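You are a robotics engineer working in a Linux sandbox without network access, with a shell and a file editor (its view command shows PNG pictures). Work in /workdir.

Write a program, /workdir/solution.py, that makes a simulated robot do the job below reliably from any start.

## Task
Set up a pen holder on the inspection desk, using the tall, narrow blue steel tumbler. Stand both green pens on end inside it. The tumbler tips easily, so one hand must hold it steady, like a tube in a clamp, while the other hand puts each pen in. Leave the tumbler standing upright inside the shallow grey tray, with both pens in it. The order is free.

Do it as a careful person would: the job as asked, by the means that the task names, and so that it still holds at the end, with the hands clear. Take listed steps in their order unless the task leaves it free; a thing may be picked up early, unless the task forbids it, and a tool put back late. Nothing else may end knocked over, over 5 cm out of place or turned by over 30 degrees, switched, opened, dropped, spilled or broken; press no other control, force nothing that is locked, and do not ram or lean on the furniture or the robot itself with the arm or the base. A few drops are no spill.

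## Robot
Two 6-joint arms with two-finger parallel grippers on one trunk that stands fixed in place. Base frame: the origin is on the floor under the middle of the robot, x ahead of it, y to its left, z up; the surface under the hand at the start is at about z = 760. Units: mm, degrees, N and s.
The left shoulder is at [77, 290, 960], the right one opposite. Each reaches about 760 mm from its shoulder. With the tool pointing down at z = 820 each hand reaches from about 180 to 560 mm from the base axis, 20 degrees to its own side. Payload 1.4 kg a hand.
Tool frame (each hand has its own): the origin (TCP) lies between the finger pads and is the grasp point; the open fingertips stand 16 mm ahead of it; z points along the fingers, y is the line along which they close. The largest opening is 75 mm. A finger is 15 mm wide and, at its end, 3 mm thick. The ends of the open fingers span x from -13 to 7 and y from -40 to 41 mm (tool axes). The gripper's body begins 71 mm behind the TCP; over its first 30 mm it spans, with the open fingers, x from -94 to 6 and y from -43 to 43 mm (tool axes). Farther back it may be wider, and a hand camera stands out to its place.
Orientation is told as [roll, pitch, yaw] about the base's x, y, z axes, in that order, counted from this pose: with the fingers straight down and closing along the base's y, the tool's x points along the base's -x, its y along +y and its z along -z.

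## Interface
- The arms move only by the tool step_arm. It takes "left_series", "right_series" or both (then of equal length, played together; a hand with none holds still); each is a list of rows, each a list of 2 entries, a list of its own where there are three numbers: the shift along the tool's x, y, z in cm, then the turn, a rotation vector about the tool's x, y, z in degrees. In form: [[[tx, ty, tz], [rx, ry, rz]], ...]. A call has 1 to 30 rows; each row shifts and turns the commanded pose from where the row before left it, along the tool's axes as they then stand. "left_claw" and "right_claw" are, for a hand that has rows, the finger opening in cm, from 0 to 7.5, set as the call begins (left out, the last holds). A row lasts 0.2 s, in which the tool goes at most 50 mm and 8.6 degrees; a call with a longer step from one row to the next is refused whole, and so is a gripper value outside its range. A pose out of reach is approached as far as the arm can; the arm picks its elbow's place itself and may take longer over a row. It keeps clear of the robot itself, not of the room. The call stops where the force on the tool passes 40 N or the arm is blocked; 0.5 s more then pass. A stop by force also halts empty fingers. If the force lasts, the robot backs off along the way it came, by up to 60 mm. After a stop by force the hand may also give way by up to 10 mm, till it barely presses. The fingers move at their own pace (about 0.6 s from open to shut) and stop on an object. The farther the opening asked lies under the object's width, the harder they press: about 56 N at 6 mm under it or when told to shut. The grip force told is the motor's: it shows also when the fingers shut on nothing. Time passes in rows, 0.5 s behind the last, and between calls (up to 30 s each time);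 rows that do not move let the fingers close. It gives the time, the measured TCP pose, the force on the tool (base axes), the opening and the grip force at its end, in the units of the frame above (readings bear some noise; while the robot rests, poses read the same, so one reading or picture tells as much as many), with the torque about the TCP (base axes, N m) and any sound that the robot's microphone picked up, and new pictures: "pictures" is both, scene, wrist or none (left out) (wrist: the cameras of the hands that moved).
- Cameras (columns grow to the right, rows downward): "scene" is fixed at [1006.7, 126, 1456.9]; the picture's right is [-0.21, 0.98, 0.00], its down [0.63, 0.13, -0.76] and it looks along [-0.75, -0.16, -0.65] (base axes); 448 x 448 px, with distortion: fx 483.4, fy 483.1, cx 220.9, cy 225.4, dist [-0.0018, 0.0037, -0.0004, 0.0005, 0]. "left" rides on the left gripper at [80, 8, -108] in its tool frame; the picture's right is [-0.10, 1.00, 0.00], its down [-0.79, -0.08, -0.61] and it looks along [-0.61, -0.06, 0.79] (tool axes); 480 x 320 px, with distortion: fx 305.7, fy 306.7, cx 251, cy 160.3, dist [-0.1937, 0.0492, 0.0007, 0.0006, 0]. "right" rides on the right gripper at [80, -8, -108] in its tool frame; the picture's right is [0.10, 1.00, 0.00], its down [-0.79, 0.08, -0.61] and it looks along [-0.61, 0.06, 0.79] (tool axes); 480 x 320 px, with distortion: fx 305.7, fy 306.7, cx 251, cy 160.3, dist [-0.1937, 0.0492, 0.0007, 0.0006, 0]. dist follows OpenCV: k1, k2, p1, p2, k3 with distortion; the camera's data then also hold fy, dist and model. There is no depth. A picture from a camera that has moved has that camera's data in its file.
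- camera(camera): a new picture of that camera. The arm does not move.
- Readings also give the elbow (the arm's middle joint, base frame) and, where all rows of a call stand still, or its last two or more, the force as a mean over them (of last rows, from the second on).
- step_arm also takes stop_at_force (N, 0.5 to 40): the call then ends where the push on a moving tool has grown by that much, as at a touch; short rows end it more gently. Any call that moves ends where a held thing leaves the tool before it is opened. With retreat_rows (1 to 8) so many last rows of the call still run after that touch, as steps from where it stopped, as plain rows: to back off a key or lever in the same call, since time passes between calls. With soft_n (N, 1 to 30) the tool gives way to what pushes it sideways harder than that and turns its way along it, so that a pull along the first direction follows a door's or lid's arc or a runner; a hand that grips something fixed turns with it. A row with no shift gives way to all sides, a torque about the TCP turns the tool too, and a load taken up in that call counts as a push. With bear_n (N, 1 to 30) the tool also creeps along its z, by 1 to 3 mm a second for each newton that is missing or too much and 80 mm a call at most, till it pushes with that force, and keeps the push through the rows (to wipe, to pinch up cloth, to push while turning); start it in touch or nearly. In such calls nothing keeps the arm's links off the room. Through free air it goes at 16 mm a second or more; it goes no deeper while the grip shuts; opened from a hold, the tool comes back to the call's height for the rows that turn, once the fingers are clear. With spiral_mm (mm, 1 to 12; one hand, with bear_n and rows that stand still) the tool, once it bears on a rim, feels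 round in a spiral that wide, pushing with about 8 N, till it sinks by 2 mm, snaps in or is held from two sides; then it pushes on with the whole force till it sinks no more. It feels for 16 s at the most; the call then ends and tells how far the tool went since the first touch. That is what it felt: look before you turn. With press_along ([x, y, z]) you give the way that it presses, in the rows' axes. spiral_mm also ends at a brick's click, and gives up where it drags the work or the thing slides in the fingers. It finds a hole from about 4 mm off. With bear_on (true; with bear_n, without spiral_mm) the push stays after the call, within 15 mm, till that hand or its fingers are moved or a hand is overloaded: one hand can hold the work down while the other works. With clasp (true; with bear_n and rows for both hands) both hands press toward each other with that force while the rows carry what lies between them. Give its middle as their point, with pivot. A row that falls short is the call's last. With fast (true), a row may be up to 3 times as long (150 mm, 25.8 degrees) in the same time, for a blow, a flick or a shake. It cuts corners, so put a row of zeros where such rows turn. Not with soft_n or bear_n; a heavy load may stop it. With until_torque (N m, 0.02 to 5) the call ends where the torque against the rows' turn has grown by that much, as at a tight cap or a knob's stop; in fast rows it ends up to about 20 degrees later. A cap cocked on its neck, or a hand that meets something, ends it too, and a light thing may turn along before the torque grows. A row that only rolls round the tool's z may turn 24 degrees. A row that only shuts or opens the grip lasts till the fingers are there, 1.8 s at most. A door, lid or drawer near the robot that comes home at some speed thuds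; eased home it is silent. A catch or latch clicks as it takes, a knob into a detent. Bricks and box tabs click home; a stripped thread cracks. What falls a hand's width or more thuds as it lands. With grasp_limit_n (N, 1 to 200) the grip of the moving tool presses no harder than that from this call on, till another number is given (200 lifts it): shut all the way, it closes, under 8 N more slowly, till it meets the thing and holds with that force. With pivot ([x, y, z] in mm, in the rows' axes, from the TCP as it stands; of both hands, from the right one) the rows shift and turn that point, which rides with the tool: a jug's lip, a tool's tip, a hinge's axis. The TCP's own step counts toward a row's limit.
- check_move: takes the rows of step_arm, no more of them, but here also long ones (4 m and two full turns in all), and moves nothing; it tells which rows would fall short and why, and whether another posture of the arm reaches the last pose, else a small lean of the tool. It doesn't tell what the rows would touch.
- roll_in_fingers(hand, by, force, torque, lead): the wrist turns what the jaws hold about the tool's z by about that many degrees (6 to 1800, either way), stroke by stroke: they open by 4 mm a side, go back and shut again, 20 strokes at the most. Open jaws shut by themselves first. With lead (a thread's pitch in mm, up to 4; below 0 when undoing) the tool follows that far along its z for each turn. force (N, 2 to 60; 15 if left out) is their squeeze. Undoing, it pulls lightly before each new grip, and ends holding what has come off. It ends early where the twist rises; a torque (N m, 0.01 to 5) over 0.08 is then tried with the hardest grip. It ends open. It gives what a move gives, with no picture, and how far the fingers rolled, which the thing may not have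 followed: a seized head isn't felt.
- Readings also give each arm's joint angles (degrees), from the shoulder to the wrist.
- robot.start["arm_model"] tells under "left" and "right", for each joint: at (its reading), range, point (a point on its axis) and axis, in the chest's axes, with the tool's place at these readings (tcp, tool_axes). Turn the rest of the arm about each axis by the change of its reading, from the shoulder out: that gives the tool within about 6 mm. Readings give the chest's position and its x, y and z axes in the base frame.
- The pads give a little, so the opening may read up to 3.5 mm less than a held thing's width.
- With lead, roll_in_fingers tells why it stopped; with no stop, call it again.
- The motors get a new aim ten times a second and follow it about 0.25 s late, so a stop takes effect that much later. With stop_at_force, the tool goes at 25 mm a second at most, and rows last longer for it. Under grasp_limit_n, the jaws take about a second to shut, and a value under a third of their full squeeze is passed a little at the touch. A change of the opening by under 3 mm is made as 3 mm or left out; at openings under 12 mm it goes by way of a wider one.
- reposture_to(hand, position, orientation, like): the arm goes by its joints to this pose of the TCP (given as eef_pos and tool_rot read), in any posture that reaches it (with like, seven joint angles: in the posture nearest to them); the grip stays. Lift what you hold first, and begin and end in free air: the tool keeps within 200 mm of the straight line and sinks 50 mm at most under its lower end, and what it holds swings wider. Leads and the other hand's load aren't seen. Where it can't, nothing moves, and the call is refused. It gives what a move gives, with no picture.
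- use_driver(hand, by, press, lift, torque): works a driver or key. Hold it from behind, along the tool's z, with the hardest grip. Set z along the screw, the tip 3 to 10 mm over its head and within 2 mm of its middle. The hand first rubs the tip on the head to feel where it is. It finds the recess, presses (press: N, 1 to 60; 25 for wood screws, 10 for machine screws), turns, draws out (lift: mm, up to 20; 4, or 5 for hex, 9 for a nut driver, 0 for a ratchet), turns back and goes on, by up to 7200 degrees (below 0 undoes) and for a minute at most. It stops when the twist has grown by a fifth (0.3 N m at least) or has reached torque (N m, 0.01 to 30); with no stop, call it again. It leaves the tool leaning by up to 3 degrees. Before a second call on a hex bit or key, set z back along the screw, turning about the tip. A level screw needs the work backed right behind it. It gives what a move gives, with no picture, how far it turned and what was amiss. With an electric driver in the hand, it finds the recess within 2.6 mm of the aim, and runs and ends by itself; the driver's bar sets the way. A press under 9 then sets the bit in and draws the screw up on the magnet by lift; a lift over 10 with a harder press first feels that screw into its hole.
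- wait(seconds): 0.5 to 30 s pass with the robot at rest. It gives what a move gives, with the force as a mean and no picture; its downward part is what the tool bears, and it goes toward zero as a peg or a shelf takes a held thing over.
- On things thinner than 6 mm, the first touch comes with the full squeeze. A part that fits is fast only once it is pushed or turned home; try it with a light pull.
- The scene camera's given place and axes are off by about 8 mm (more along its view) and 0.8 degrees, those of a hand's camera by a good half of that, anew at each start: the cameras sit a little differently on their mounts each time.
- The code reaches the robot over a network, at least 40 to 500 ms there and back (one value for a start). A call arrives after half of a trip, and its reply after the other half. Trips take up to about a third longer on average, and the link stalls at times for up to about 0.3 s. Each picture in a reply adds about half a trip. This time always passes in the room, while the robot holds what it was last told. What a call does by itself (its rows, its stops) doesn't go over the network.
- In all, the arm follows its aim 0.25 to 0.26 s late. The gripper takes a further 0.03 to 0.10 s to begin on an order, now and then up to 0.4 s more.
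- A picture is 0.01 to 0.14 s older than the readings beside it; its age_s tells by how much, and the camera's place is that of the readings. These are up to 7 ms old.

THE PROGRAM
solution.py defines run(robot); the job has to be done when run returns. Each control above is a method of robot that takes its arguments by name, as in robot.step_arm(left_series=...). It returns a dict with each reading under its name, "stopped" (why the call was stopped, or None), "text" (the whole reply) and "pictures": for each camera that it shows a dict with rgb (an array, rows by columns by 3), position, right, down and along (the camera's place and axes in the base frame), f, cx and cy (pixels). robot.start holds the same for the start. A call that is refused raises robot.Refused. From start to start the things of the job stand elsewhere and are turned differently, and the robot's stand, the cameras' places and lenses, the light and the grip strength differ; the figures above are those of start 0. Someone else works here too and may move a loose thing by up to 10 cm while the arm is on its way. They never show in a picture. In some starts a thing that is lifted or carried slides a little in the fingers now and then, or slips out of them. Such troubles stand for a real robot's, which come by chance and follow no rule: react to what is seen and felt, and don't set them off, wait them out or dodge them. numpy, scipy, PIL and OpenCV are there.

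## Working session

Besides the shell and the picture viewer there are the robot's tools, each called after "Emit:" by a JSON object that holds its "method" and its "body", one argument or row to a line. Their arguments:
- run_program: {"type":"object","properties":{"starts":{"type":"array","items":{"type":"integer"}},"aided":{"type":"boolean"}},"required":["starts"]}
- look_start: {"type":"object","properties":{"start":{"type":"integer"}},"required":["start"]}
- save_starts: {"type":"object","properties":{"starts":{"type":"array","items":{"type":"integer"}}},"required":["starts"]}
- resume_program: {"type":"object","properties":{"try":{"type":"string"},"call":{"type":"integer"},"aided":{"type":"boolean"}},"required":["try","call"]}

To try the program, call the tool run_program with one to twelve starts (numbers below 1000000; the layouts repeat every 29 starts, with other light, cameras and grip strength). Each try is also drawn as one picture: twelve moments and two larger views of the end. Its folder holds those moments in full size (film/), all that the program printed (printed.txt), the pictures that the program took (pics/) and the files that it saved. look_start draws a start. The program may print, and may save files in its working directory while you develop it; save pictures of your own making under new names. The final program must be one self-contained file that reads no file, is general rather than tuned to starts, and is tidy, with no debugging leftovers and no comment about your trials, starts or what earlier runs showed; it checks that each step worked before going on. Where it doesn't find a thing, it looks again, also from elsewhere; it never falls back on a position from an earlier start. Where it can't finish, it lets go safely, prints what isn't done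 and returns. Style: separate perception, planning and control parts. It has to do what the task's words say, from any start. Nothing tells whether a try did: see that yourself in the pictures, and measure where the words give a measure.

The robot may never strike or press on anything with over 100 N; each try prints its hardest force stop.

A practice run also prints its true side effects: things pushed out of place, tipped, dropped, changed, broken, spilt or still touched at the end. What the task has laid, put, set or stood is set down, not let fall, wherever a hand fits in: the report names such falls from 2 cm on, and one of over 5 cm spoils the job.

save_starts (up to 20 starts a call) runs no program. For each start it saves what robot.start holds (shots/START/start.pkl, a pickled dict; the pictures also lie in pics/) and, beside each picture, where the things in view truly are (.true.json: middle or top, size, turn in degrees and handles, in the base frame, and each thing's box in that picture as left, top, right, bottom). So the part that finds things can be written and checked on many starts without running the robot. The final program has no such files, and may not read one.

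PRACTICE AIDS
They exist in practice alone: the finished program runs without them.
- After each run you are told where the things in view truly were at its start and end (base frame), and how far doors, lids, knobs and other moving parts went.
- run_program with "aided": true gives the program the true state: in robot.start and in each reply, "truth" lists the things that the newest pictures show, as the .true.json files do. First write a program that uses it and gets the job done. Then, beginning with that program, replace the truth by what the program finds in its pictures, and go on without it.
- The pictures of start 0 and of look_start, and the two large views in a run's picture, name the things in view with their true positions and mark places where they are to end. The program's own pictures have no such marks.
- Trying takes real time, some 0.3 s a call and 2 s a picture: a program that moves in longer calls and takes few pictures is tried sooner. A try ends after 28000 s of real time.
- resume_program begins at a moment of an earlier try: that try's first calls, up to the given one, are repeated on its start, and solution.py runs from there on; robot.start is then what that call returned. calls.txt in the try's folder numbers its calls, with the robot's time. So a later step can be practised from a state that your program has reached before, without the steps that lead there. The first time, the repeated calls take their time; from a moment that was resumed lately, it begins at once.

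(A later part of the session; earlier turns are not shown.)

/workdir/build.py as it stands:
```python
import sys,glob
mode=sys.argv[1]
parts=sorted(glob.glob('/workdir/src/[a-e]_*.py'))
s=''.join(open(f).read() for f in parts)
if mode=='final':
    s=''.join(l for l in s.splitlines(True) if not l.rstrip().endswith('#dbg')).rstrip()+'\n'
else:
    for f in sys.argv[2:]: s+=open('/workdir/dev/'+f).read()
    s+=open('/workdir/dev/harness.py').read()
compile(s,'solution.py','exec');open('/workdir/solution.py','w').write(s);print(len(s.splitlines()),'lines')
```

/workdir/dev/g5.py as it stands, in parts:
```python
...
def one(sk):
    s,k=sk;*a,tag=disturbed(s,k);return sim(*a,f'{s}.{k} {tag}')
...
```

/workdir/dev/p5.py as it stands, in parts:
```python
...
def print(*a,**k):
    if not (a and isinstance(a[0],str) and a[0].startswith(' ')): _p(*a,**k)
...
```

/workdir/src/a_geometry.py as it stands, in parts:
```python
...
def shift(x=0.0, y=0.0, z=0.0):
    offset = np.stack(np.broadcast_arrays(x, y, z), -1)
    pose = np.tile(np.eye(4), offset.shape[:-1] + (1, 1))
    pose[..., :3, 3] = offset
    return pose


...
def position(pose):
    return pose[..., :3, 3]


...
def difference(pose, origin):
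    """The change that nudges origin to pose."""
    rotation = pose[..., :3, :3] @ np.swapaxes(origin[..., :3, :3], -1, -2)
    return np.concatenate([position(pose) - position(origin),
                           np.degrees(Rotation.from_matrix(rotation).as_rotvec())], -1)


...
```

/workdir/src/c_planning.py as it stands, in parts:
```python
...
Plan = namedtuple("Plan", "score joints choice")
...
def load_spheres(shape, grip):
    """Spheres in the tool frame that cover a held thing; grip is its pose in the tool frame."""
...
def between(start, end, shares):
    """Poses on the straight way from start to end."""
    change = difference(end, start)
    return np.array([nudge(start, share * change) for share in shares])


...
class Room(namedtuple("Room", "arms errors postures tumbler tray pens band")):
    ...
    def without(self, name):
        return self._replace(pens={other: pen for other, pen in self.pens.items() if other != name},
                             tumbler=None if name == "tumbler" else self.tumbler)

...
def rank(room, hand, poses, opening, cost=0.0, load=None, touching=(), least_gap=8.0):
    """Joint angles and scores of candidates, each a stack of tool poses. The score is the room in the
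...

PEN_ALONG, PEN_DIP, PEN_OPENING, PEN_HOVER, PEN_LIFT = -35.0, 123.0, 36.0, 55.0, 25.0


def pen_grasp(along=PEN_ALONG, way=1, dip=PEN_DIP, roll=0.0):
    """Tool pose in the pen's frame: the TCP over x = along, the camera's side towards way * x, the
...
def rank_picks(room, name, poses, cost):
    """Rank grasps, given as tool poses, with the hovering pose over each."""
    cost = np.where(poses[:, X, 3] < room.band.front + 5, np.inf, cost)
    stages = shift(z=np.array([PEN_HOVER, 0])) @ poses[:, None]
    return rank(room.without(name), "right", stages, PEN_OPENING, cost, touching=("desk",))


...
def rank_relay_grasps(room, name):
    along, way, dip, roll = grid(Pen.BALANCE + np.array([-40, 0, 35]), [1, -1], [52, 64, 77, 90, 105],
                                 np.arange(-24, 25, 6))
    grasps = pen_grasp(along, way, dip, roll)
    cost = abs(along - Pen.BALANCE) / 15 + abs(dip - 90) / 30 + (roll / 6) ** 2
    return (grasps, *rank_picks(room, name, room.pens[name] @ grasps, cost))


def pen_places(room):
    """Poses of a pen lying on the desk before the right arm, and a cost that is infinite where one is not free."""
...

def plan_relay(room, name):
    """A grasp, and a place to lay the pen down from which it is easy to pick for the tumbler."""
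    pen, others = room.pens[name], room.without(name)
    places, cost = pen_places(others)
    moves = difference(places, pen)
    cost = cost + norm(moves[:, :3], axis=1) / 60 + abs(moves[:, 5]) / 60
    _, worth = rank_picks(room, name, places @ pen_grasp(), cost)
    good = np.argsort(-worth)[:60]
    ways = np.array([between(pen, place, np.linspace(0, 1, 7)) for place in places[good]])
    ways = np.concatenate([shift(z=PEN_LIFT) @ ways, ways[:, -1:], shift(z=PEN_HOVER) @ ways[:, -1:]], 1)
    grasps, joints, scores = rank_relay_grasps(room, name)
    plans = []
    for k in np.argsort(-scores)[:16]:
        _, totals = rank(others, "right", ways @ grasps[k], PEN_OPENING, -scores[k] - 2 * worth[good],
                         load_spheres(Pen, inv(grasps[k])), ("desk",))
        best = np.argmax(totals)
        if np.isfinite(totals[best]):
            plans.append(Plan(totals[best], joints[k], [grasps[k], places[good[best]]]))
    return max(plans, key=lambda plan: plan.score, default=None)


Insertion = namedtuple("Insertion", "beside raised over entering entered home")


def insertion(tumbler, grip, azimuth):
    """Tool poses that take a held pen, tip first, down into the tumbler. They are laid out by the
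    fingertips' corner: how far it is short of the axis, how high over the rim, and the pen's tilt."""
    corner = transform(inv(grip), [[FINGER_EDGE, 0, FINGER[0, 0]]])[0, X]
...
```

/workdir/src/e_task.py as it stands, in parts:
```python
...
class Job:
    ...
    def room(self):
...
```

```bash
cd /workdir; export OMP_NUM_THREADS=1 OPENBLAS_NUM_THREADS=1; cat dev/lib.py | head -30
python3 - <<'E'
import re
p='/workdir/src/c_planning.py';s=open(p).read()
s=s.replace('''PEN_ALONG, PEN_DIP, PEN_OPENING, PEN_HOVER, PEN_LIFT = -35.0, 123.0, 36.0, 55.0, 25.0
''','''PEN_ALONG, PEN_DIP, PEN_OPENING, PEN_HOVER, PEN_LIFT = -35.0, 123.0, 36.0, 55.0, 25.0
ON_DESK = ("desk", "back")
''')
s=s.replace('touching=("desk",)','touching=ON_DESK').replace('inv(grasps[k])), ("desk",))','inv(grasps[k])), ON_DESK)')
open(p,'w').write(s)
E
cat > dev/g6.py <<'E'
exec(open('/workdir/dev/g5.py').read().split("if __name__")[0])
for sk in eval(sys.argv[1]): print(' | '.join(one(sk)))
E
python3 build.py dev; python3 dev/g6.py "[(2,3),(18,7),(2,11),(15,7)]"
```

```text
import sys,time,json,pickle,glob,os
sys.path.append('/workdir');from mont import mont
for f in sorted(glob.glob('/workdir/src/[a-e]_*.py')): exec(compile(open(f).read(),f,'exec'))
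np.set_printoptions(precision=1,suppress=True,linewidth=220)
def toolpose(r,h):
    T=shift(*r[h+'_eef_pos']);T[:3,:3]=Rotation.from_euler('xyz',r[h+'_tool_rot'],degrees=True).as_matrix()@np.diag([-1,1,-1]);return T
def truth(s):
    t={}
    for c in ['scene','left','right']:
        for th in json.load(open(f'/workdir/shots/{s}/pics/000_{c}.true.json'))['things']:
            if 'centre' in th: t[(th['name'],tuple(th['centre']))]=th
    return list(t.values())
def overlay(rgb,pic,items,sc=1):
    im=cv2.resize((255*(rgb[...,::-1]/255.)**0.8).astype(np.uint8),None,fx=sc,fy=sc,interpolation=cv2.INTER_CUBIC)
    pt=lambda u:tuple(((u+.5)*sc-.5).round().astype(int).tolist())
    for shape,m in items:
        P,_=shape.outline(position(inv(m.pose)))
        for u in pic.pixels(transform(m.pose,P)): cv2.circle(im,pt(u),0 if sc<1.5 else 1,(0,0,255),-1)
        for u in pic.pixels(transform(m.pose,m.points)): cv2.circle(im,pt(u),0 if sc<1.5 else 1,(0,255,255),-1)
        if shape is Pen: cv2.circle(im,pt(pic.pixels(transform(m.pose,[[71,0,0]]))[0]),3,(255,0,255),1)
    return im
1876 lines
2.3 P[ 622.6 -110.8]-93 | clamp -75 -15 | relay -28 | pick -6 ins 55 -20 | move [458.7 -80. ] -105 | relay -69 | pick -6 ins 70 -9 | deliver 0 5 -9 | 2s
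18.7 P[ 603.3 -169.6]-89 | clamp -85 -10 | relay -28 | pick -7 ins 75 -12 | relay -38 | pick -6 ins 75 -12 | deliver 0 -40 -8 | 1s
2.11 P[621.9 -64.7]-111 | clamp -75 -15 | relay -28 | pick -6 ins 55 -20 | move [458.7 -80. ] -90 | NO PEN
15.7 P[473.2  31. ]-65 | clamp -85 -10 | move [ 435. -110.] -105 | relay -22 | pick -6 ins 65 -9 | NO PEN
```

```bash
cd /workdir; export OMP_NUM_THREADS=1 OPENBLAS_NUM_THREADS=1
python3 - <<'E'
p='/workdir/src/c_planning.py';s=open(p).read()
a=s.index('def plan_relay(room, name):');b=s.index('Insertion = namedtuple')
s=s[:a]+'''def plan_relay(room, name):
    """A grasp, and a place to lay the pen down from which it is easy to pick for the tumbler; failing that,
    a place on the way to one."""
    pen, others = room.pens[name], room.without(name)
    places, cost = pen_places(others)
    moves = difference(places, pen)
    _, worth = rank_picks(room, name, places @ pen_grasp(), cost + norm(moves[:, :3], axis=1) / 60 + abs(moves[:, 5]) / 60)
    easiest = position(places[np.argmax(worth)])
    progress = norm(position(pen) - easiest) - norm(position(places) - easiest, axis=1)
    halfway = np.where(progress > 40, progress / 20 - abs(moves[:, 5]) / 10 - cost - 25, -np.inf)
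    grasps, joints, scores = rank_relay_grasps(room, name)
    for merits in (worth, halfway):
        good, plans = np.argsort(-merits)[:60], []
        ways = np.array([between(pen, place, np.linspace(0, 1, 7)) for place in places[good]])
        ways = np.concatenate([shift(z=PEN_LIFT) @ ways, ways[:, -1:], shift(z=PEN_HOVER) @ ways[:, -1:]], 1)
        for k in np.argsort(-scores)[:16]:
            _, totals = rank(others, "right", ways @ grasps[k], PEN_OPENING, -scores[k] - 2 * merits[good],
                             load_spheres(Pen, inv(grasps[k])), ON_DESK)
            best = np.argmax(totals)
            if np.isfinite(totals[best]):
                plans.append(Plan(totals[best], joints[k], [grasps[k], places[good[best]]]))
        if plans:
            return max(plans, key=lambda plan: plan.score)
    return None


'''+s[b:]
open(p,'w').write(s)
E
python3 dev/g6.py "[(2,3),(18,7),(2,11),(15,7)]"; time python3 dev/g5.py "range(0,13)"
```

```text
2.3 P[ 622.6 -110.8]-93 | clamp -75 -15 | relay -28 | pick -6 ins 55 -20 | move [458.7 -80. ] -105 | relay -69 | pick -6 ins 70 -9 | deliver 0 5 -9 | 2s
18.7 P[ 603.3 -169.6]-89 | clamp -85 -10 | relay -28 | pick -7 ins 75 -12 | relay -38 | pick -6 ins 75 -12 | deliver 0 -40 -8 | 1s
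2.11 P[621.9 -64.7]-111 | clamp -75 -15 | relay -28 | pick -6 ins 55 -20 | move [458.7 -80. ] -90 | relay -60 | relay -40 | pick -6 ins 70 -10 | deliver 0 15 -8 | 2s
15.7 P[473.2  31. ]-65 | clamp -85 -10 | move [ 435. -110.] -105 | relay -22 | pick -6 ins 65 -9 | way relay -71 | move [435.  10.] -105 | relay -37 | pick -6 ins 75 -9 | deliver 0 -10 -9 | 7s
13.9 T[ 630.3 -186.2] | NO CLAMP
13.11 T[ 635.6 -169.2] | NO CLAMP
377 cases; fails 2 moves 42 relays 559 clamp [-11. -15. -19.] ins [-11. -16. -28.] deliver [ -8. -10. -11.] relay [-25.  -38.2 -71. ]
real	3m22.659s
user	6m25.968s
sys	0m14.727s
```

```bash
cd /workdir; python3 build.py dev
```

```text
1881 lines
```

Emit:
{"method": "run_program", "body": {
  "starts": [1,10,3,13],
  "aided": true
}}

```text
start 1: the program ran to its end; ended at 265 s after 150 calls; force stops 0; side effects: none; picture: runs/012_start1/film.png
truly, at the start (base frame, mm): steel tumbler middle [351.0, 95.0, 850.0], turned 67.0 degrees; pen middle [294.0, -161.0, 765.0], turned -143.0 degrees; flask top [351.0, 95.0, 768.0], turned 67.0 degrees; pen middle [426.0, -55.0, 765.0], turned 95.0 degrees; sample tray top [370.0, 371.0, 768.0], turned -11.0 degrees; sample tray middle [370.0, 371.0, 780.0], turned -11.0 degrees; head route card middle [560.0, -50.0, 760.0], turned -87.0 degrees; cord route card middle [560.0, 280.0, 760.0], turned -90.0 degrees; QC PASS stamp middle [560.0, 430.0, 799.0], turned -90.0 degrees; ink pad middle [600.0, 100.0, 768.0], turned -90.0 degrees; qc desk right drawer middle [494.0, -147.0, 604.0], slid to 0.0 (shut 0.0, open 427.0)
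truly, at the end (base frame, mm): steel tumbler middle [375.0, 373.0, 858.0], turned 122.0 degrees; flask top [375.0, 373.0, 776.0], turned 122.0 degrees; sample tray top [370.0, 371.0, 768.0], turned -11.0 degrees; sample tray middle [370.0, 371.0, 780.0], turned -11.0 degrees; cord route card middle [560.0, 280.0, 760.0], turned -90.0 degrees; grey rag middle [632.0, -375.0, 773.0], its own corners [[604.0, -283.0, 761.0], [666.0, -365.0, 762.0], [652.0, -488.0, 764.0], [543.0, -383.0, 762.0]], 38% lying open; inspection form middle [630.0, 580.0, 760.0], its own corners [[521.0, 648.0, 760.0], [529.0, 501.0, 761.0], [739.0, 512.0, 760.0], [731.0, 659.0, 760.0]], 100% lying open; qc desk left drawer middle [494.0, 388.0, 604.0], slid to 0.0 (shut 0.0, open 427.0); ink pad middle [600.0, 100.0, 768.0], turned -90.0 degrees
truly, parts that move: qc desk right drawer slides from 0 (shut) to 427 (open) mm: 0 at the start, 0 to 0 on the way, 0 at the end; qc desk left drawer slides from 0 (shut) to 427 (open) mm: 0 at the start, 0 to 0 on the way, 0 at the end
[150] Done: both pens stand in the tumbler, and the tumbler stands in the tray.
[150] cpu 13

start 10: the program ran to its end; ended at 287 s after 189 calls; force stops 0; side effects: none; picture: runs/012_start10/film.png
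truly, at the start (base frame, mm): steel tumbler middle [429.0, 4.0, 850.0], turned -140.0 degrees; pen middle [458.0, -338.0, 765.0], turned 67.0 degrees; flask top [429.0, 4.0, 768.0], turned -140.0 degrees; pen middle [312.0, -186.0, 765.0], turned 123.0 degrees; sample tray top [365.0, 286.0, 768.0], turned -147.0 degrees; sample tray middle [365.0, 286.0, 780.0], turned -147.0 degrees; head route card middle [560.0, -150.0, 760.0], turned -87.0 degrees; cord route card middle [560.0, 180.0, 760.0], turned -90.0 degrees; ink pad middle [600.0, 0.0, 768.0], turned -90.0 degrees; QC PASS stamp middle [560.0, 330.0, 799.0], turned -90.0 degrees; qc desk right drawer middle [494.0, -248.0, 604.0], slid to 0.0 (shut 0.0, open 427.0); carbon brush middle [680.0, -260.0, 767.0], turned -93.0 degrees; rocker switch middle [690.0, -180.0, 774.0], turned -102.0 degrees; ball bearing middle [700.0, -130.0, 764.0], turned -111.0 degrees; grey rag middle [632.0, -475.0, 773.0], its own corners [[604.0, -383.0, 761.0], [666.0, -465.0, 762.0], [652.0, -588.0, 764.0], [543.0, -483.0, 762.0]], 38% lying open; carbon brush middle [720.0, -270.0, 767.0], turned -84.0 degrees
truly, at the end (base frame, mm): steel tumbler middle [371.0, 289.0, 858.0], turned -105.0 degrees; pen middle [365.0, 294.0, 844.0], turned -57.0 degrees; pen middle [378.0, 297.0, 843.0], turned -57.0 degrees; sample tray middle [365.0, 286.0, 780.0], turned -147.0 degrees; QC PASS stamp middle [560.0, 330.0, 799.0], turned -90.0 degrees; inspection form middle [630.0, 480.0, 760.0], its own corners [[521.0, 548.0, 760.0], [529.0, 401.0, 761.0], [739.0, 411.0, 760.0], [731.0, 559.0, 760.0]], 100% lying open; grey rag middle [632.0, -475.0, 773.0], its own corners [[604.0, -383.0, 761.0], [666.0, -465.0, 762.0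], [652.0, -588.0, 764.0], [543.0, -483.0, 762.0]], 38% lying open; cord route card middle [560.0, 180.0, 760.0], turned -90.0 degrees; head route card middle [560.0, -150.0, 760.0], turned -87.0 degrees; carbon brush middle [680.0, -260.0, 767.0], turned -93.0 degrees; carbon brush middle [720.0, -270.0, 767.0], turned -84.0 degrees; rocker switch middle [690.0, -180.0, 774.0], turned -102.0 degrees
truly, parts that move: qc desk right drawer slides from 0 (shut) to 427 (open) mm: 0 at the start, 0 to 0 on the way, 0 at the end
[34] Setback: stopped in row 6 (right hand): the held thing left the tool; the commanded pose is now the measured one.
[52] Setback: stopped in row 6 (right hand): the held thing left the tool; the commanded pose is now the measured one.
[116] Setback: stopped in row 6 (right hand): the held thing left the tool; the commanded pose is now the measured one.
[189] Done: both pens stand in the tumbler, and the tumbler stands in the tray.
[189] cpu 14

start 3: the program ran to its end; ended at 302 s after 165 calls; force stops 0; side effects: none; picture: runs/012_start3/film.png
truly, at the start (base frame, mm): steel tumbler middle [564.0, -66.0, 850.0], turned 90.0 degrees; pen middle [473.0, -352.0, 765.0], turned 135.0 degrees; flask top [564.0, -66.0, 768.0], turned 90.0 degrees; pen middle [428.0, -47.0, 765.0], turned -76.0 degrees; sample tray top [518.0, 214.0, 768.0], turned 90.0 degrees; sample tray middle [518.0, 214.0, 780.0], turned 90.0 degrees; cord route card middle [660.0, 230.0, 760.0], turned -90.0 degrees; ink pad middle [700.0, 50.0, 768.0], turned -90.0 degrees; head route card middle [660.0, -100.0, 760.0], turned -87.0 degrees
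truly, at the end (base frame, mm): steel tumbler middle [522.0, 215.0, 858.0], turned -180.0 degrees; pen middle [515.0, 213.0, 843.0], turned -25.0 degrees; sample tray middle [518.0, 214.0, 780.0], turned 90.0 degrees; QC PASS stamp middle [660.0, 380.0, 799.0], turned -90.0 degrees; cord route card middle [660.0, 230.0, 760.0], turned -90.0 degrees; grey rag middle [732.0, -425.0, 773.0], its own corners [[704.0, -333.0, 761.0], [766.0, -415.0, 762.0], [752.0, -538.0, 764.0], [643.0, -433.0, 762.0]], 38% lying open
truly, parts that move: qc desk right drawer slides from 0 (shut) to 427 (open) mm: 0 at the start, 0 to 0 on the way, 0 at the end
[165] Done: both pens stand in the tumbler, and the tumbler stands in the tray.
[165] cpu 14

start 13: the program ran to its end; ended at 314 s after 204 calls; force stops 0; side effects: none; picture: runs/012_start13/film.png
truly, at the start (base frame, mm): steel tumbler middle [557.0, -137.0, 850.0], turned -135.0 degrees; pen middle [450.0, -333.0, 765.0], turned -142.0 degrees; flask top [557.0, -137.0, 768.0], turned -135.0 degrees; pen middle [431.0, -168.0, 765.0], turned -84.0 degrees; sample tray top [544.0, 257.0, 768.0], turned 55.0 degrees; sample tray middle [544.0, 257.0, 780.0], turned 55.0 degrees
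truly, at the end (base frame, mm): steel tumbler middle [550.0, 261.0, 858.0], turned -105.0 degrees; flask top [550.0, 261.0, 776.0], turned -105.0 degrees; sample tray top [544.0, 257.0, 768.0], turned 55.0 degrees; sample tray middle [544.0, 257.0, 780.0], turned 55.0 degrees; QC PASS stamp middle [710.0, 280.0, 799.0], turned -90.0 degrees
truly, parts that move: qc desk left drawer slides from 0 (shut) to 427 (open) mm: 0 at the start, 0 to 0 on the way, 0 at the end; qc desk right drawer slides from 0 (shut) to 427 (open) mm: 0 at the start, 0 to 0 on the way, 0 at the end
[29] Setback: the pen has been moved.
[204] Done: both pens stand in the tumbler, and the tumbler stands in the tray.
[204] cpu 22
```

```bash
cd /workdir; ls runs/012_start1 runs/012_start1/film; sed -n 1,400p runs/012_start10/trace.txt | grep -v "settle\|fuse\|pointing" | cut -c1-220 | head -150
```

```text
runs/012_start1:
calls.txt
film
film.png
log.pkl
pics
printed.txt
solution.py
states.pkl
trace.txt

runs/012_start1/film:
00_0s.png
01_24s.png
02_41s.png
03_70s.png
04_89s.png
05_108s.png
06_136s.png
07_164s.png
08_196s.png
09_222s.png
10_243s.png
11_265s.png
  mount left [-0.5  1.4  2.  -0.1 -0.2  0.1] 0.9888888888888889
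  mount right [-0.2  3.   3.2  0.1  0.  -0.1] 0.9888888888888889
      adopt tumbler [424.9  -8.4 760. ]
      adopt tray [355.9 277.3 760. ]
      adopt pen 1 [ 311.9 -214.2  765. ]
      adopt pen 2 [ 437.4 -367.9  765. ]
      gone? pen 1 False 4.6
      gone? pen 2 False 6.9
      gone? tray False 9.1
    #1 r n9 {'right_claw': 3.6} t 3.9 [385.2, -377.5, 1018.1] F [0.3, 0.3, -1.9] w 36.0 0.1 
    #2 l n12 {'left_claw': 7.5} t 7.0 [370.0, 78.6, 978.7] F [4.1, -3.5, 1.8] w 75.0 0.1 
    #3 camera left ('mbler', 429, 4, 850, -140, 0) ('pen', 458, -338, 765, 67, 0) ('pen', 312, -186, 765, 123, 0) (' tray', 365, 286, 780, -147, 0)
      gone? tray False 4.0
      gone? pen 2 False 3.0
    #4 l n9 {'left_claw': 7.5} t 10.2 [413.5, 110.6, 938.2] F [0.1, -0.8, 1.4] w 75.0 0.1 
    #5 camera left ('mbler', 429, 4, 850, -140, 0) ('pen', 458, -338, 765, 67, 0) ('pen', 312, -186, 765, 123, 0) (' tray', 365, 286, 780, -147, 0)
    #6 l n8  t 12.8 [423.3, 55.7, 895.5] F [0.7, 0.7, 2.1] w 75.0 0.0 
    #7 l n3  t 14.1 [420.2, 56.7, 893.3] F [0.1, -0.4, 0.8] w 75.0 0.1 
    #8 camera left ('mbler', 429, 4, 850, -140, 0) ('pen', 458, -338, 765, 67, 0) ('pen', 312, -186, 765, 123, 0) (' tray', 365, 286, 780, -147, 0)
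    #9 l n4  t 15.9 [416.0, 29.0, 888.0] F [-2.5, 1.8, 2.0] w 75.0 0.1 
    #10 l n3  t 17.2 [424.2, 27.2, 888.6] F [-0.8, 1.0, 1.4] w 75.0 0.1 
    #11 l n3  t 18.5 [423.9, 27.2, 888.7] F [-0.4, 0.1, 0.2] w 75.0 0.1 
    #12 l n3  t 19.7 [423.5, 27.5, 888.7] F [1.4, 0.1, -1.4] w 75.0 0.0 
    #13 camera left ('mbler', 429, 4, 850, -140, 0) ('pen', 458, -338, 765, 67, 0) ('pen', 312, -186, 765, 123, 0) (' tray', 365, 286, 780, -147, 0)
    #14 l n3  t 21.3 [422.1, 27.8, 887.6] F [1.4, -0.2, -1.6] w 75.0 0.1 
    #15 l n3  t 22.6 [422.6, 27.2, 890.0] F [4.4, -1.3, -1.9] w 75.0 0.0 
    #16 camera left ('mbler', 429, 4, 850, -140, 0) ('pen', 458, -338, 765, 67, 0) ('pen', 312, -186, 765, 123, 0) (' tray', 365, 286, 780, -147, 0)
    #17 l n7  t 25.0 [419.7, -6.5, 895.8] F [-1.8, 1.7, 0.9] w 75.0 0.0 
    #18 l n4  t 26.5 [423.8, -8.9, 885.9] F [-3.1, 2.8, 1.6] w 75.0 0.1 
    #19 camera left ('mbler', 429, 3, 850, -140, 0) ('pen', 458, -338, 765, 67, 0) ('pen', 312, -186, 765, 123, 0) (' tray', 365, 286, 780, -147, 0)
      gone? tumbler False 2.8
    #20 l n6 {'grasp_limit_n': 12, 'left_claw': 0.0} t 29.3 [424.3, -9.0, 885.0] F [-2.65, 1.66, 1.39] w 66.6 15.9 
    #21 l n2 {'grasp_limit_n': 200, 'left_claw': 0.0} t 30.3 [424.3, -9.1, 885.0] F [-3.2, 1.77, 1.51] w 66.2 53.1 
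    #22 camera scene ('mbler', 430, 3, 850, -140, 0) ('pen', 458, -338, 765, 67, 0) ('pen', 312, -186, 765, 123, 0) (' tray', 365, 286, 780, -147, 0)
  fetch pick pen 2 -6.0103161077568545 {'pen 1': (array([ 320. , -209.4,  765.3]), 122), 'pen 2': (array([ 444.9, -361.5,  765.1]), 66)}
    #23 r n21 {'right_claw': 3.6} t 35.7 [436.6, -390.1, 830.9] F [-0.1, -0.1, 2.1] w 36.0 0.0 
    #24 r n3  t 37.0 [435.5, -388.6, 821.9] F [-3.1, 2.8, 1.5] w 36.0 0.0 
    #25 camera right ('mbler', 430, 3, 850, -140, 0) ('pen', 458, -338, 765, 67, 0) ('pen', 312, -186, 765, 123, 0) (' tray', 365, 286, 780, -147, 0)
      gone? pen 1 False 4.7
      offset 55.0 [ 1.2  0.8 -2.1  0.2 -0.3 -0.6]
    #26 r n5  t 39.0 [435.4, -389.4, 789.7] F [-2.1, 2.0, 1.5] w 36.0 0.1 
    #27 camera right ('mbler', 430, 3, 850, -140, 0) ('pen', 458, -338, 765, 67, 0) ('pen', 312, -186, 765, 123, 0) (' tray', 365, 286, 780, -147, 0)
      gone? pen 1 False 4.8
      offset 20 [ 0.5 -0.1 -0.2  1.  -0.2 -0.5]
    #28 r n3  t 40.7 [438.1, -391.6, 779.9] F [-0.5, 0.5, 1.8] w 36.0 0.1 
    #29 r n3  t 42.0 [435.0, -389.8, 778.5] F [-0.1, 0.6, 1.1] w 36.0 0.1 
    #30 r n7 {'bear_n': 3} t 44.1 [434.0, -389.4, 774.6] F [-1.77, 1.48, 4.56] w 35.8 0.1 
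      touched 4.855334267471449
    #31 camera right ('mbler', 430, 3, 850, -140, 0) ('pen', 458, -338, 765, 67, 0) ('pen', 312, -186, 765, 123, 0) (' tray', 365, 286, 780, -147, 0)
      gone? pen 1 False 5.1
      offset 0 [ 0.7  1.4  4.3 -0.  -0.7 -0.2]
    #32 r n7 {'bear_n': 2, 'grasp_limit_n': 22, 'right_claw': 0.0} t 48.5 [436.8, -389.2, 774.5] F [-1.79, 0.97, 5.72] w 11.4 22.8 
    #33 r n6  t 50.4 [430.3, -386.2, 809.7] F [0.1, -0.1, -1.7] w 11.4 22.8 
    #34 r n30  t 52.6 [438.7, -343.9, 838.0] F [-0.9, -0.5, 0.3] w 0.0 29.3 {'stopped': 'stopped in row 6 (right hand): the held thing left the tool; the commanded pose is now the measured one'}
Setback: stopped in row 6 (right hand): the held thing left the tool; the commanded pose is now the measured one.
    #35 r n2  t 53.6 [438.7, -343.9, 838.1] F [-0.21, -0.1, -0.2] w 0.0 29.6 
    #36 r n4 {'right_claw': 1.8} t 55.3 [438.5, -344.1, 838.1] F [0.19, -0.23, -0.55] w 17.9 0.1 
    #37 r n3  t 56.6 [438.5, -344.1, 838.1] F [0.17, -0.24, -0.12] w 17.9 0.1 
    #38 camera scene ('mbler', 430, 3, 850, -140, 0) ('pen', 442, -312, 766, 80, 54) ('pen', 312, -186, 765, 123, 0) (' tray', 365, 286, 780, -147, 0)
      adopt pen 2 [ 434.5 -336.9  765. ]
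    #39 camera scene ('mbler', 430, 3, 850, -140, 0) ('pen', 442, -312, 766, 80, 54) ('pen', 312, -186, 765, 123, 0) (' tray', 365, 286, 780, -147, 0)
  fetch pick pen 2 -6.310428074022196 {'pen 1': (array([ 319.8, -209.4,  765.3]), 122), 'pen 2': (array([ 434.2, -337.6,  765. ]), 80)}
    #40 r n5 {'right_claw': 3.6} t 59.3 [434.4, -364.6, 829.0] F [-2.9, 3.5, 1.4] w 36.0 0.0 
    #41 camera right ('mbler', 430, 3, 850, -140, 0) ('pen', 442, -312, 766, 80, 54) ('pen', 312, -186, 765, 123, 0) (' tray', 365, 286, 780, -147, 0)
      gone? pen 1 False 4.9
      offset 55.0 [ 3.7 -2.2  2.8 -0.7 -0.1  0.9]
    #42 r n5  t 61.4 [433.9, -371.2, 793.0] F [0.1, 0.1, 1.5] w 36.0 0.0 
    #43 r n3  t 62.6 [428.8, -368.2, 788.2] F [-2.6, 2.1, 2.7] w 36.0 0.1 
    #44 r n3  t 63.9 [429.0, -366.7, 788.5] F [-2.7, 1.8, 0.8] w 36.0 0.0 
    #45 camera right ('mbler', 430, 3, 850, -140, 0) ('pen', 442, -312, 766, 80, 54) ('pen', 312, -186, 765, 123, 0) (' tray', 365, 286, 780, -147, 0)
      gone? pen 1 False 5.1
      offset 20 [-0.1  2.2 -2.   0.6 -0.2 -0. ]
    #46 r n3  t 65.5 [432.2, -367.8, 782.0] F [-3.9, 2.0, 3.5] w 36.0 0.0 
    #47 r n3  t 66.8 [432.9, -368.6, 780.9] F [-1.0, -0.7, 2.1] w 36.0 0.1 
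    #48 r n3  t 68.1 [429.3, -367.4, 776.3] F [-2.2, 1.4, 1.5] w 36.0 0.0 
    #49 r n7 {'bear_n': 3} t 70.2 [429.6, -366.6, 775.4] F [-3.68, 1.58, 5.17] w 35.8 0.0 
      touched 5.009396167046248
    #50 camera right ('mbler', 430, 3, 850, -140, 0) ('pen', 442, -312, 766, 80, 54) ('pen', 312, -186, 765, 123, 0) (' tray', 365, 286, 780, -147, 0)
      gone? pen 1 False 5.3
      offset 0 [-0.1  1.9  4.8  0.3 -0.8 -0.3]
    #51 r n7 {'bear_n': 2, 'grasp_limit_n': 22, 'right_claw': 0.0} t 74.6 [431.6, -367.1, 774.9] F [-1.13, -0.68, 5.77] w 9.0 30.7 
    #52 r n6  t 77.1 [427.7, -365.2, 810.5] F [-0.4, 0.7, -0.2] w 0.0 11.9 {'stopped': 'stopped in row 6 (right hand): the held thing left the tool; the commanded pose is now the measured one'}
Setback: stopped in row 6 (right hand): the held thing left the tool; the commanded pose is now the measured one.
    #53 r n2  t 78.2 [427.8, -365.2, 810.5] F [-0.12, -0.37, -0.45] w 0.0 11.5 
    #54 r n4 {'right_claw': 1.8} t 79.9 [427.7, -365.3, 810.5] F [0.01, 0.0, -0.02] w 17.9 0.0 
    #55 r n4  t 81.3 [425.3, -363.2, 825.9] F [3.9, -3.1, -3.1] w 17.9 0.1 
    #56 camera scene ('mbler', 430, 3, 850, -140, 0) ('pen', 437, -314, 766, 79, 54) ('pen', 312, -186, 765, 123, 0) (' tray', 365, 286, 780, -147, 0)
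      adopt pen 2 [ 428.9 -339.2  765. ]
    #57 camera scene ('mbler', 430, 3, 850, -140, 0) ('pen', 437, -314, 766, 79, 54) ('pen', 312, -186, 765, 123, 0) (' tray', 365, 286, 780, -147, 0)
  fetch pick pen 2 -6.314168791591845 {'pen 1': (array([ 319.8, -209.5,  765.3]), 122), 'pen 2': (array([ 428.8, -339.4,  765. ]), 80)}
    #58 r n3 {'right_claw': 3.6} t 83.6 [428.9, -368.6, 828.8] F [-0.1, 2.1, -1.8] w 36.0 0.0 
    #59 camera right ('mbler', 430, 3, 850, -140, 0) ('pen', 437, -314, 766, 79, 54) ('pen', 312, -186, 765, 123, 0) (' tray', 365, 286, 780, -147, 0)
      gone? pen 1 False 5.0
      offset 55.0 [ 1.6 -3.4  2.2 -0.4 -0.2  1.1]
    #60 r n5  t 85.7 [427.9, -371.9, 798.8] F [-0.8, 0.8, 1.8] w 36.0 0.0 
    #61 r n3  t 87.0 [425.1, -370.5, 791.2] F [0.0, 0.8, 0.9] w 36.0 0.1 
    #62 camera right ('mbler', 430, 3, 850, -140, 0) ('pen', 437, -314, 766, 79, 54) ('pen', 312, -186, 765, 123, 0) (' tray', 365, 286, 780, -147, 0)
      gone? pen 1 False 5.0
      offset 20 [-0.4 -0.1 -0.6 -0.2  0.2  0.1]
    #63 r n3  t 88.8 [425.2, -370.4, 781.2] F [0.5, 1.1, 1.9] w 36.0 0.0 
    #64 r n7 {'bear_n': 3} t 90.9 [425.8, -370.6, 775.2] F [-1.38, 1.04, 4.08] w 36.0 0.2 
    #65 r n7 {'bear_n': 3} t 93.0 [426.0, -370.1, 775.0] F [-2.22, 0.44, 6.38] w 36.0 0.0 
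      touched 3.355113809771865
    #66 camera right ('mbler', 430, 3, 850, -140, 0) ('pen', 437, -314, 766, 79, 54) ('pen', 312, -186, 765, 123, 0) (' tray', 365, 286, 780, -147, 0)
      gone? pen 1 False 5.1
      offset 0 [-0.6 -0.8  3.6 -0.4 -0.9 -0.4]
    #67 r n7 {'bear_n': 2, 'grasp_limit_n': 22, 'right_claw': 0.0} t 97.2 [427.7, -370.6, 774.7] F [-1.12, -0.92, 6.04] w 9.1 25.8 
    #68 r n6  t 99.1 [421.8, -367.2, 809.0] F [1.5, -1.8, -2.0] w 9.1 25.9 
    #69 r n30  t 105.8 [414.7, -118.1, 961.8] F [2.7, -0.2, 0.2] w 9.1 25.8 
    #70 r n3  t 107.1 [411.9, -105.6, 970.8] F [3.8, -0.7, -1.0] w 9.1 26.2 
    #71 camera right ('mbler', 430, 3, 850, -140, 0) ('pen', 413, -91, 915, 100, 94) ('pen', 312, -186, 765, 123, 0) (' tray', 365, 286, 780, -147, 0)
      in hand right True [ 1.1  0.1  0.8  0.1  0.1 -0.1] [ 408.8 -102.3  914.8] [ -5.8  -3.  -99.8]
    #72 camera scene ('mbler', 430, 3, 850, -140, 0) ('pen', 413, -91, 915, 100, 94) ('pen', 312, -186, 765, 123, 0) (' tray', 365, 286, 780, -147, 0)
      in hand scene True [-4.3  0.2  1.8  0.2 -5.5 -0.2] [409.  -96.1 919.9] [ -3.3   5.4 -99.8]
    #73 r n8  t 110.3 [412.9, -99.8, 1087.4] F [-3.2, -0.5, -4.1] w 9.1 25.9 
    #74 r n9  t 112.8 [425.7, -8.2, 1079.6] F [-3.8, -1.9, -2.5] w 9.1 25.8 
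    #75 r n3  t 114.1 [433.4, -3.6, 1084.5] F [-4.6, -2.9, -3.2] w 9.1 25.7 
    #76 r n3  t 115.4 [432.1, -5.3, 1079.1] F [6.5, 2.5, 3.4] w 9.1 25.5 
    #77 camera right ('mbler', 430, 3, 850, -140, 0) ('pen', 433, 7, 1019, 72, 90) ('pen', 312, -186, 765, 123, 0) (' tray', 365, 286, 780, -147, 0)
      in hand right True [-0.4  0.2  4.3  0.  -6.2 -0.1] [ 429.7   -0.8 1025.7] [  -0.8    0.5 -100. ]
    #78 camera scene ('mbler', 430, 3, 850, -140, 0) ('pen', 433, 7, 1019, 73, 90) ('pen', 312, -186, 765, 123, 0) (' tray', 365, 286, 780, -147, 0)
      in hand scene True [-1.8  0.2  6.6  0.1 -6.9 -0.1] [ 431.     3.2 1024.6] [  -0.5    1.8 -100. ]
    #79 r n3  t 117.7 [428.8, -8.8, 1092.5] F [-4.1, -1.8, -3.0] w 9.1 25.7 
    #80 r n3  t 119.0 [429.8, -8.9, 1088.1] F [-1.1, -0.2, -1.2] w 9.1 25.6 
    #81 camera right ('mbler', 430, 3, 850, -140, 0) ('pen', 431, 2, 1028, -14, 89) ('pen', 312, -186, 765, 123, 0) (' tray', 365, 286, 780, -147, 0)
      in hand right True [-0.9  0.2  6.5 -0.1 -6.9  0.1] [ 428.5   -2.  1032.7] [  -0.3    0.1 -100. ]
    #82 camera scene ('mbler', 430, 3, 850, -140, 0) ('pen', 431, 2, 1028, -14, 89) ('pen', 312, -186, 765, 123, 0) (' tray', 365, 286, 780, -147, 0)
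      in hand scene True [15.1 -0.  20.4  0.3 -7.9 -0.5] [ 431.4   -1.8 1011.5] [   2.2    1.7 -100. ]
    #83 r n4  t 121.6 [431.7, -8.3, 1108.2] F [-4.7, -3.0, -4.1] w 9.1 25.2 
    #84 r n3  t 122.9 [429.4, -6.6, 1107.1] F [3.3, 0.2, 2.6] w 9.1 25.7 
    #85 camera right ('mbler', 430, 3, 850, -140, 0) ('pen', 429, 3, 1047, -122, 90) ('pen', 312, -186, 765, 123, 0) (' tray', 365, 286, 780, -147, 0)
      in hand right True [ 5.4  0.3 12.5 -0.  -6.7 -0. ] [ 431.8   -1.9 1040.7] [  -2.    -2.3 -100. ]
    #86 camera scene ('mbler', 430, 3, 850, -140, 0) ('pen', 429, 3, 1047, -122, 90) ('pen', 312, -186, 765, 123, 0) (' tray', 365, 286, 780, -147, 0)
      in hand scene True [ 3.9  0.4  9.6 -0.2 -6.4  0.1] [ 428.3   -2.8 1045. ] [ -3.1  -2.9 -99.9]
    #87 r n8  t 126.2 [426.3, -7.8, 1041.8] F [4.5, 2.0, 2.6] w 9.1 25.9 
    #88 camera right ('mbler', 430, 3, 850, -140, 0) ('pen', 427, 2, 981, -79, 89) ('pen', 312, -186, 765, 123, 0) (' tray', 365, 286, 780, -147, 0)
      in hand right True [ 0.5  0.3  6.5 -0.1 -5.4  0. ] [427.2  -3.5 983.4] [ -0.9  -3.1 -99.9]
    #89 camera scene ('mbler', 430, 3, 850, -140, 0) ('pen', 427, 2, 981, -79, 89) ('pen', 312, -186, 765, 123, 0) (' tray', 365, 286, 780, -147, 0)
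      in hand scene True [-0.7  0.3  6.7 -0.1 -4.9  0.1] [426.1  -1.9 984.6] [ -1.3  -4.  -99.9]
    #90 r n8  t 129.6 [425.7, -10.1, 984.5] F [-3.8, -1.7, -0.7] w 9.1 25.6 
    #91 r n3  t 130.9 [426.0, -10.0, 975.7] F [-4.3, -2.1, -1.9] w 9.1 26.2 
    #92 r n3  t 132.2 [427.4, -9.2, 976.6] F [-4.1, -2.6, -1.9] w 9.1 26.1 
    #93 camera right ('mbler', 430, 3, 850, -140, 0) ('pen', 429, -3, 916, -93, 88) ('pen', 312, -186, 765, 123, 0) (' tray', 365, 286, 780, -147, 0)
    #94 r n5  t 134.2 [429.3, 1.1, 965.7] F [-5.6, -3.3, -1.9] w 9.1 25.8 
    #95 r n3  t 135.4 [428.7, 0.6, 965.4] F [-2.5, -1.8, -1.1] w 9.1 26.2 
    #96 camera right ('mbler', 430, 3, 850, -140, 0) ('pen', 429, 0, 904, -94, 83) ('pen', 312, -186, 765, 123, 0) (' tray', 365, 286, 780, -147, 0)
    #97 r n4  t 137.2 [430.3, -0.5, 957.7] F [0.2, 0.6, 3.2] w 9.1 25.6 
    #98 r n3  t 138.5 [428.8, 0.6, 955.0] F [-0.3, -0.2, 1.4] w 9.1 25.7 
    #99 r n6  t 140.4 [428.9, 0.5, 936.7] F [-0.1, 0.5, 1.7] w 9.1 25.5 
      home [-0.2 -0.4 -1.4 -0.1  0.1 -0.2]
```

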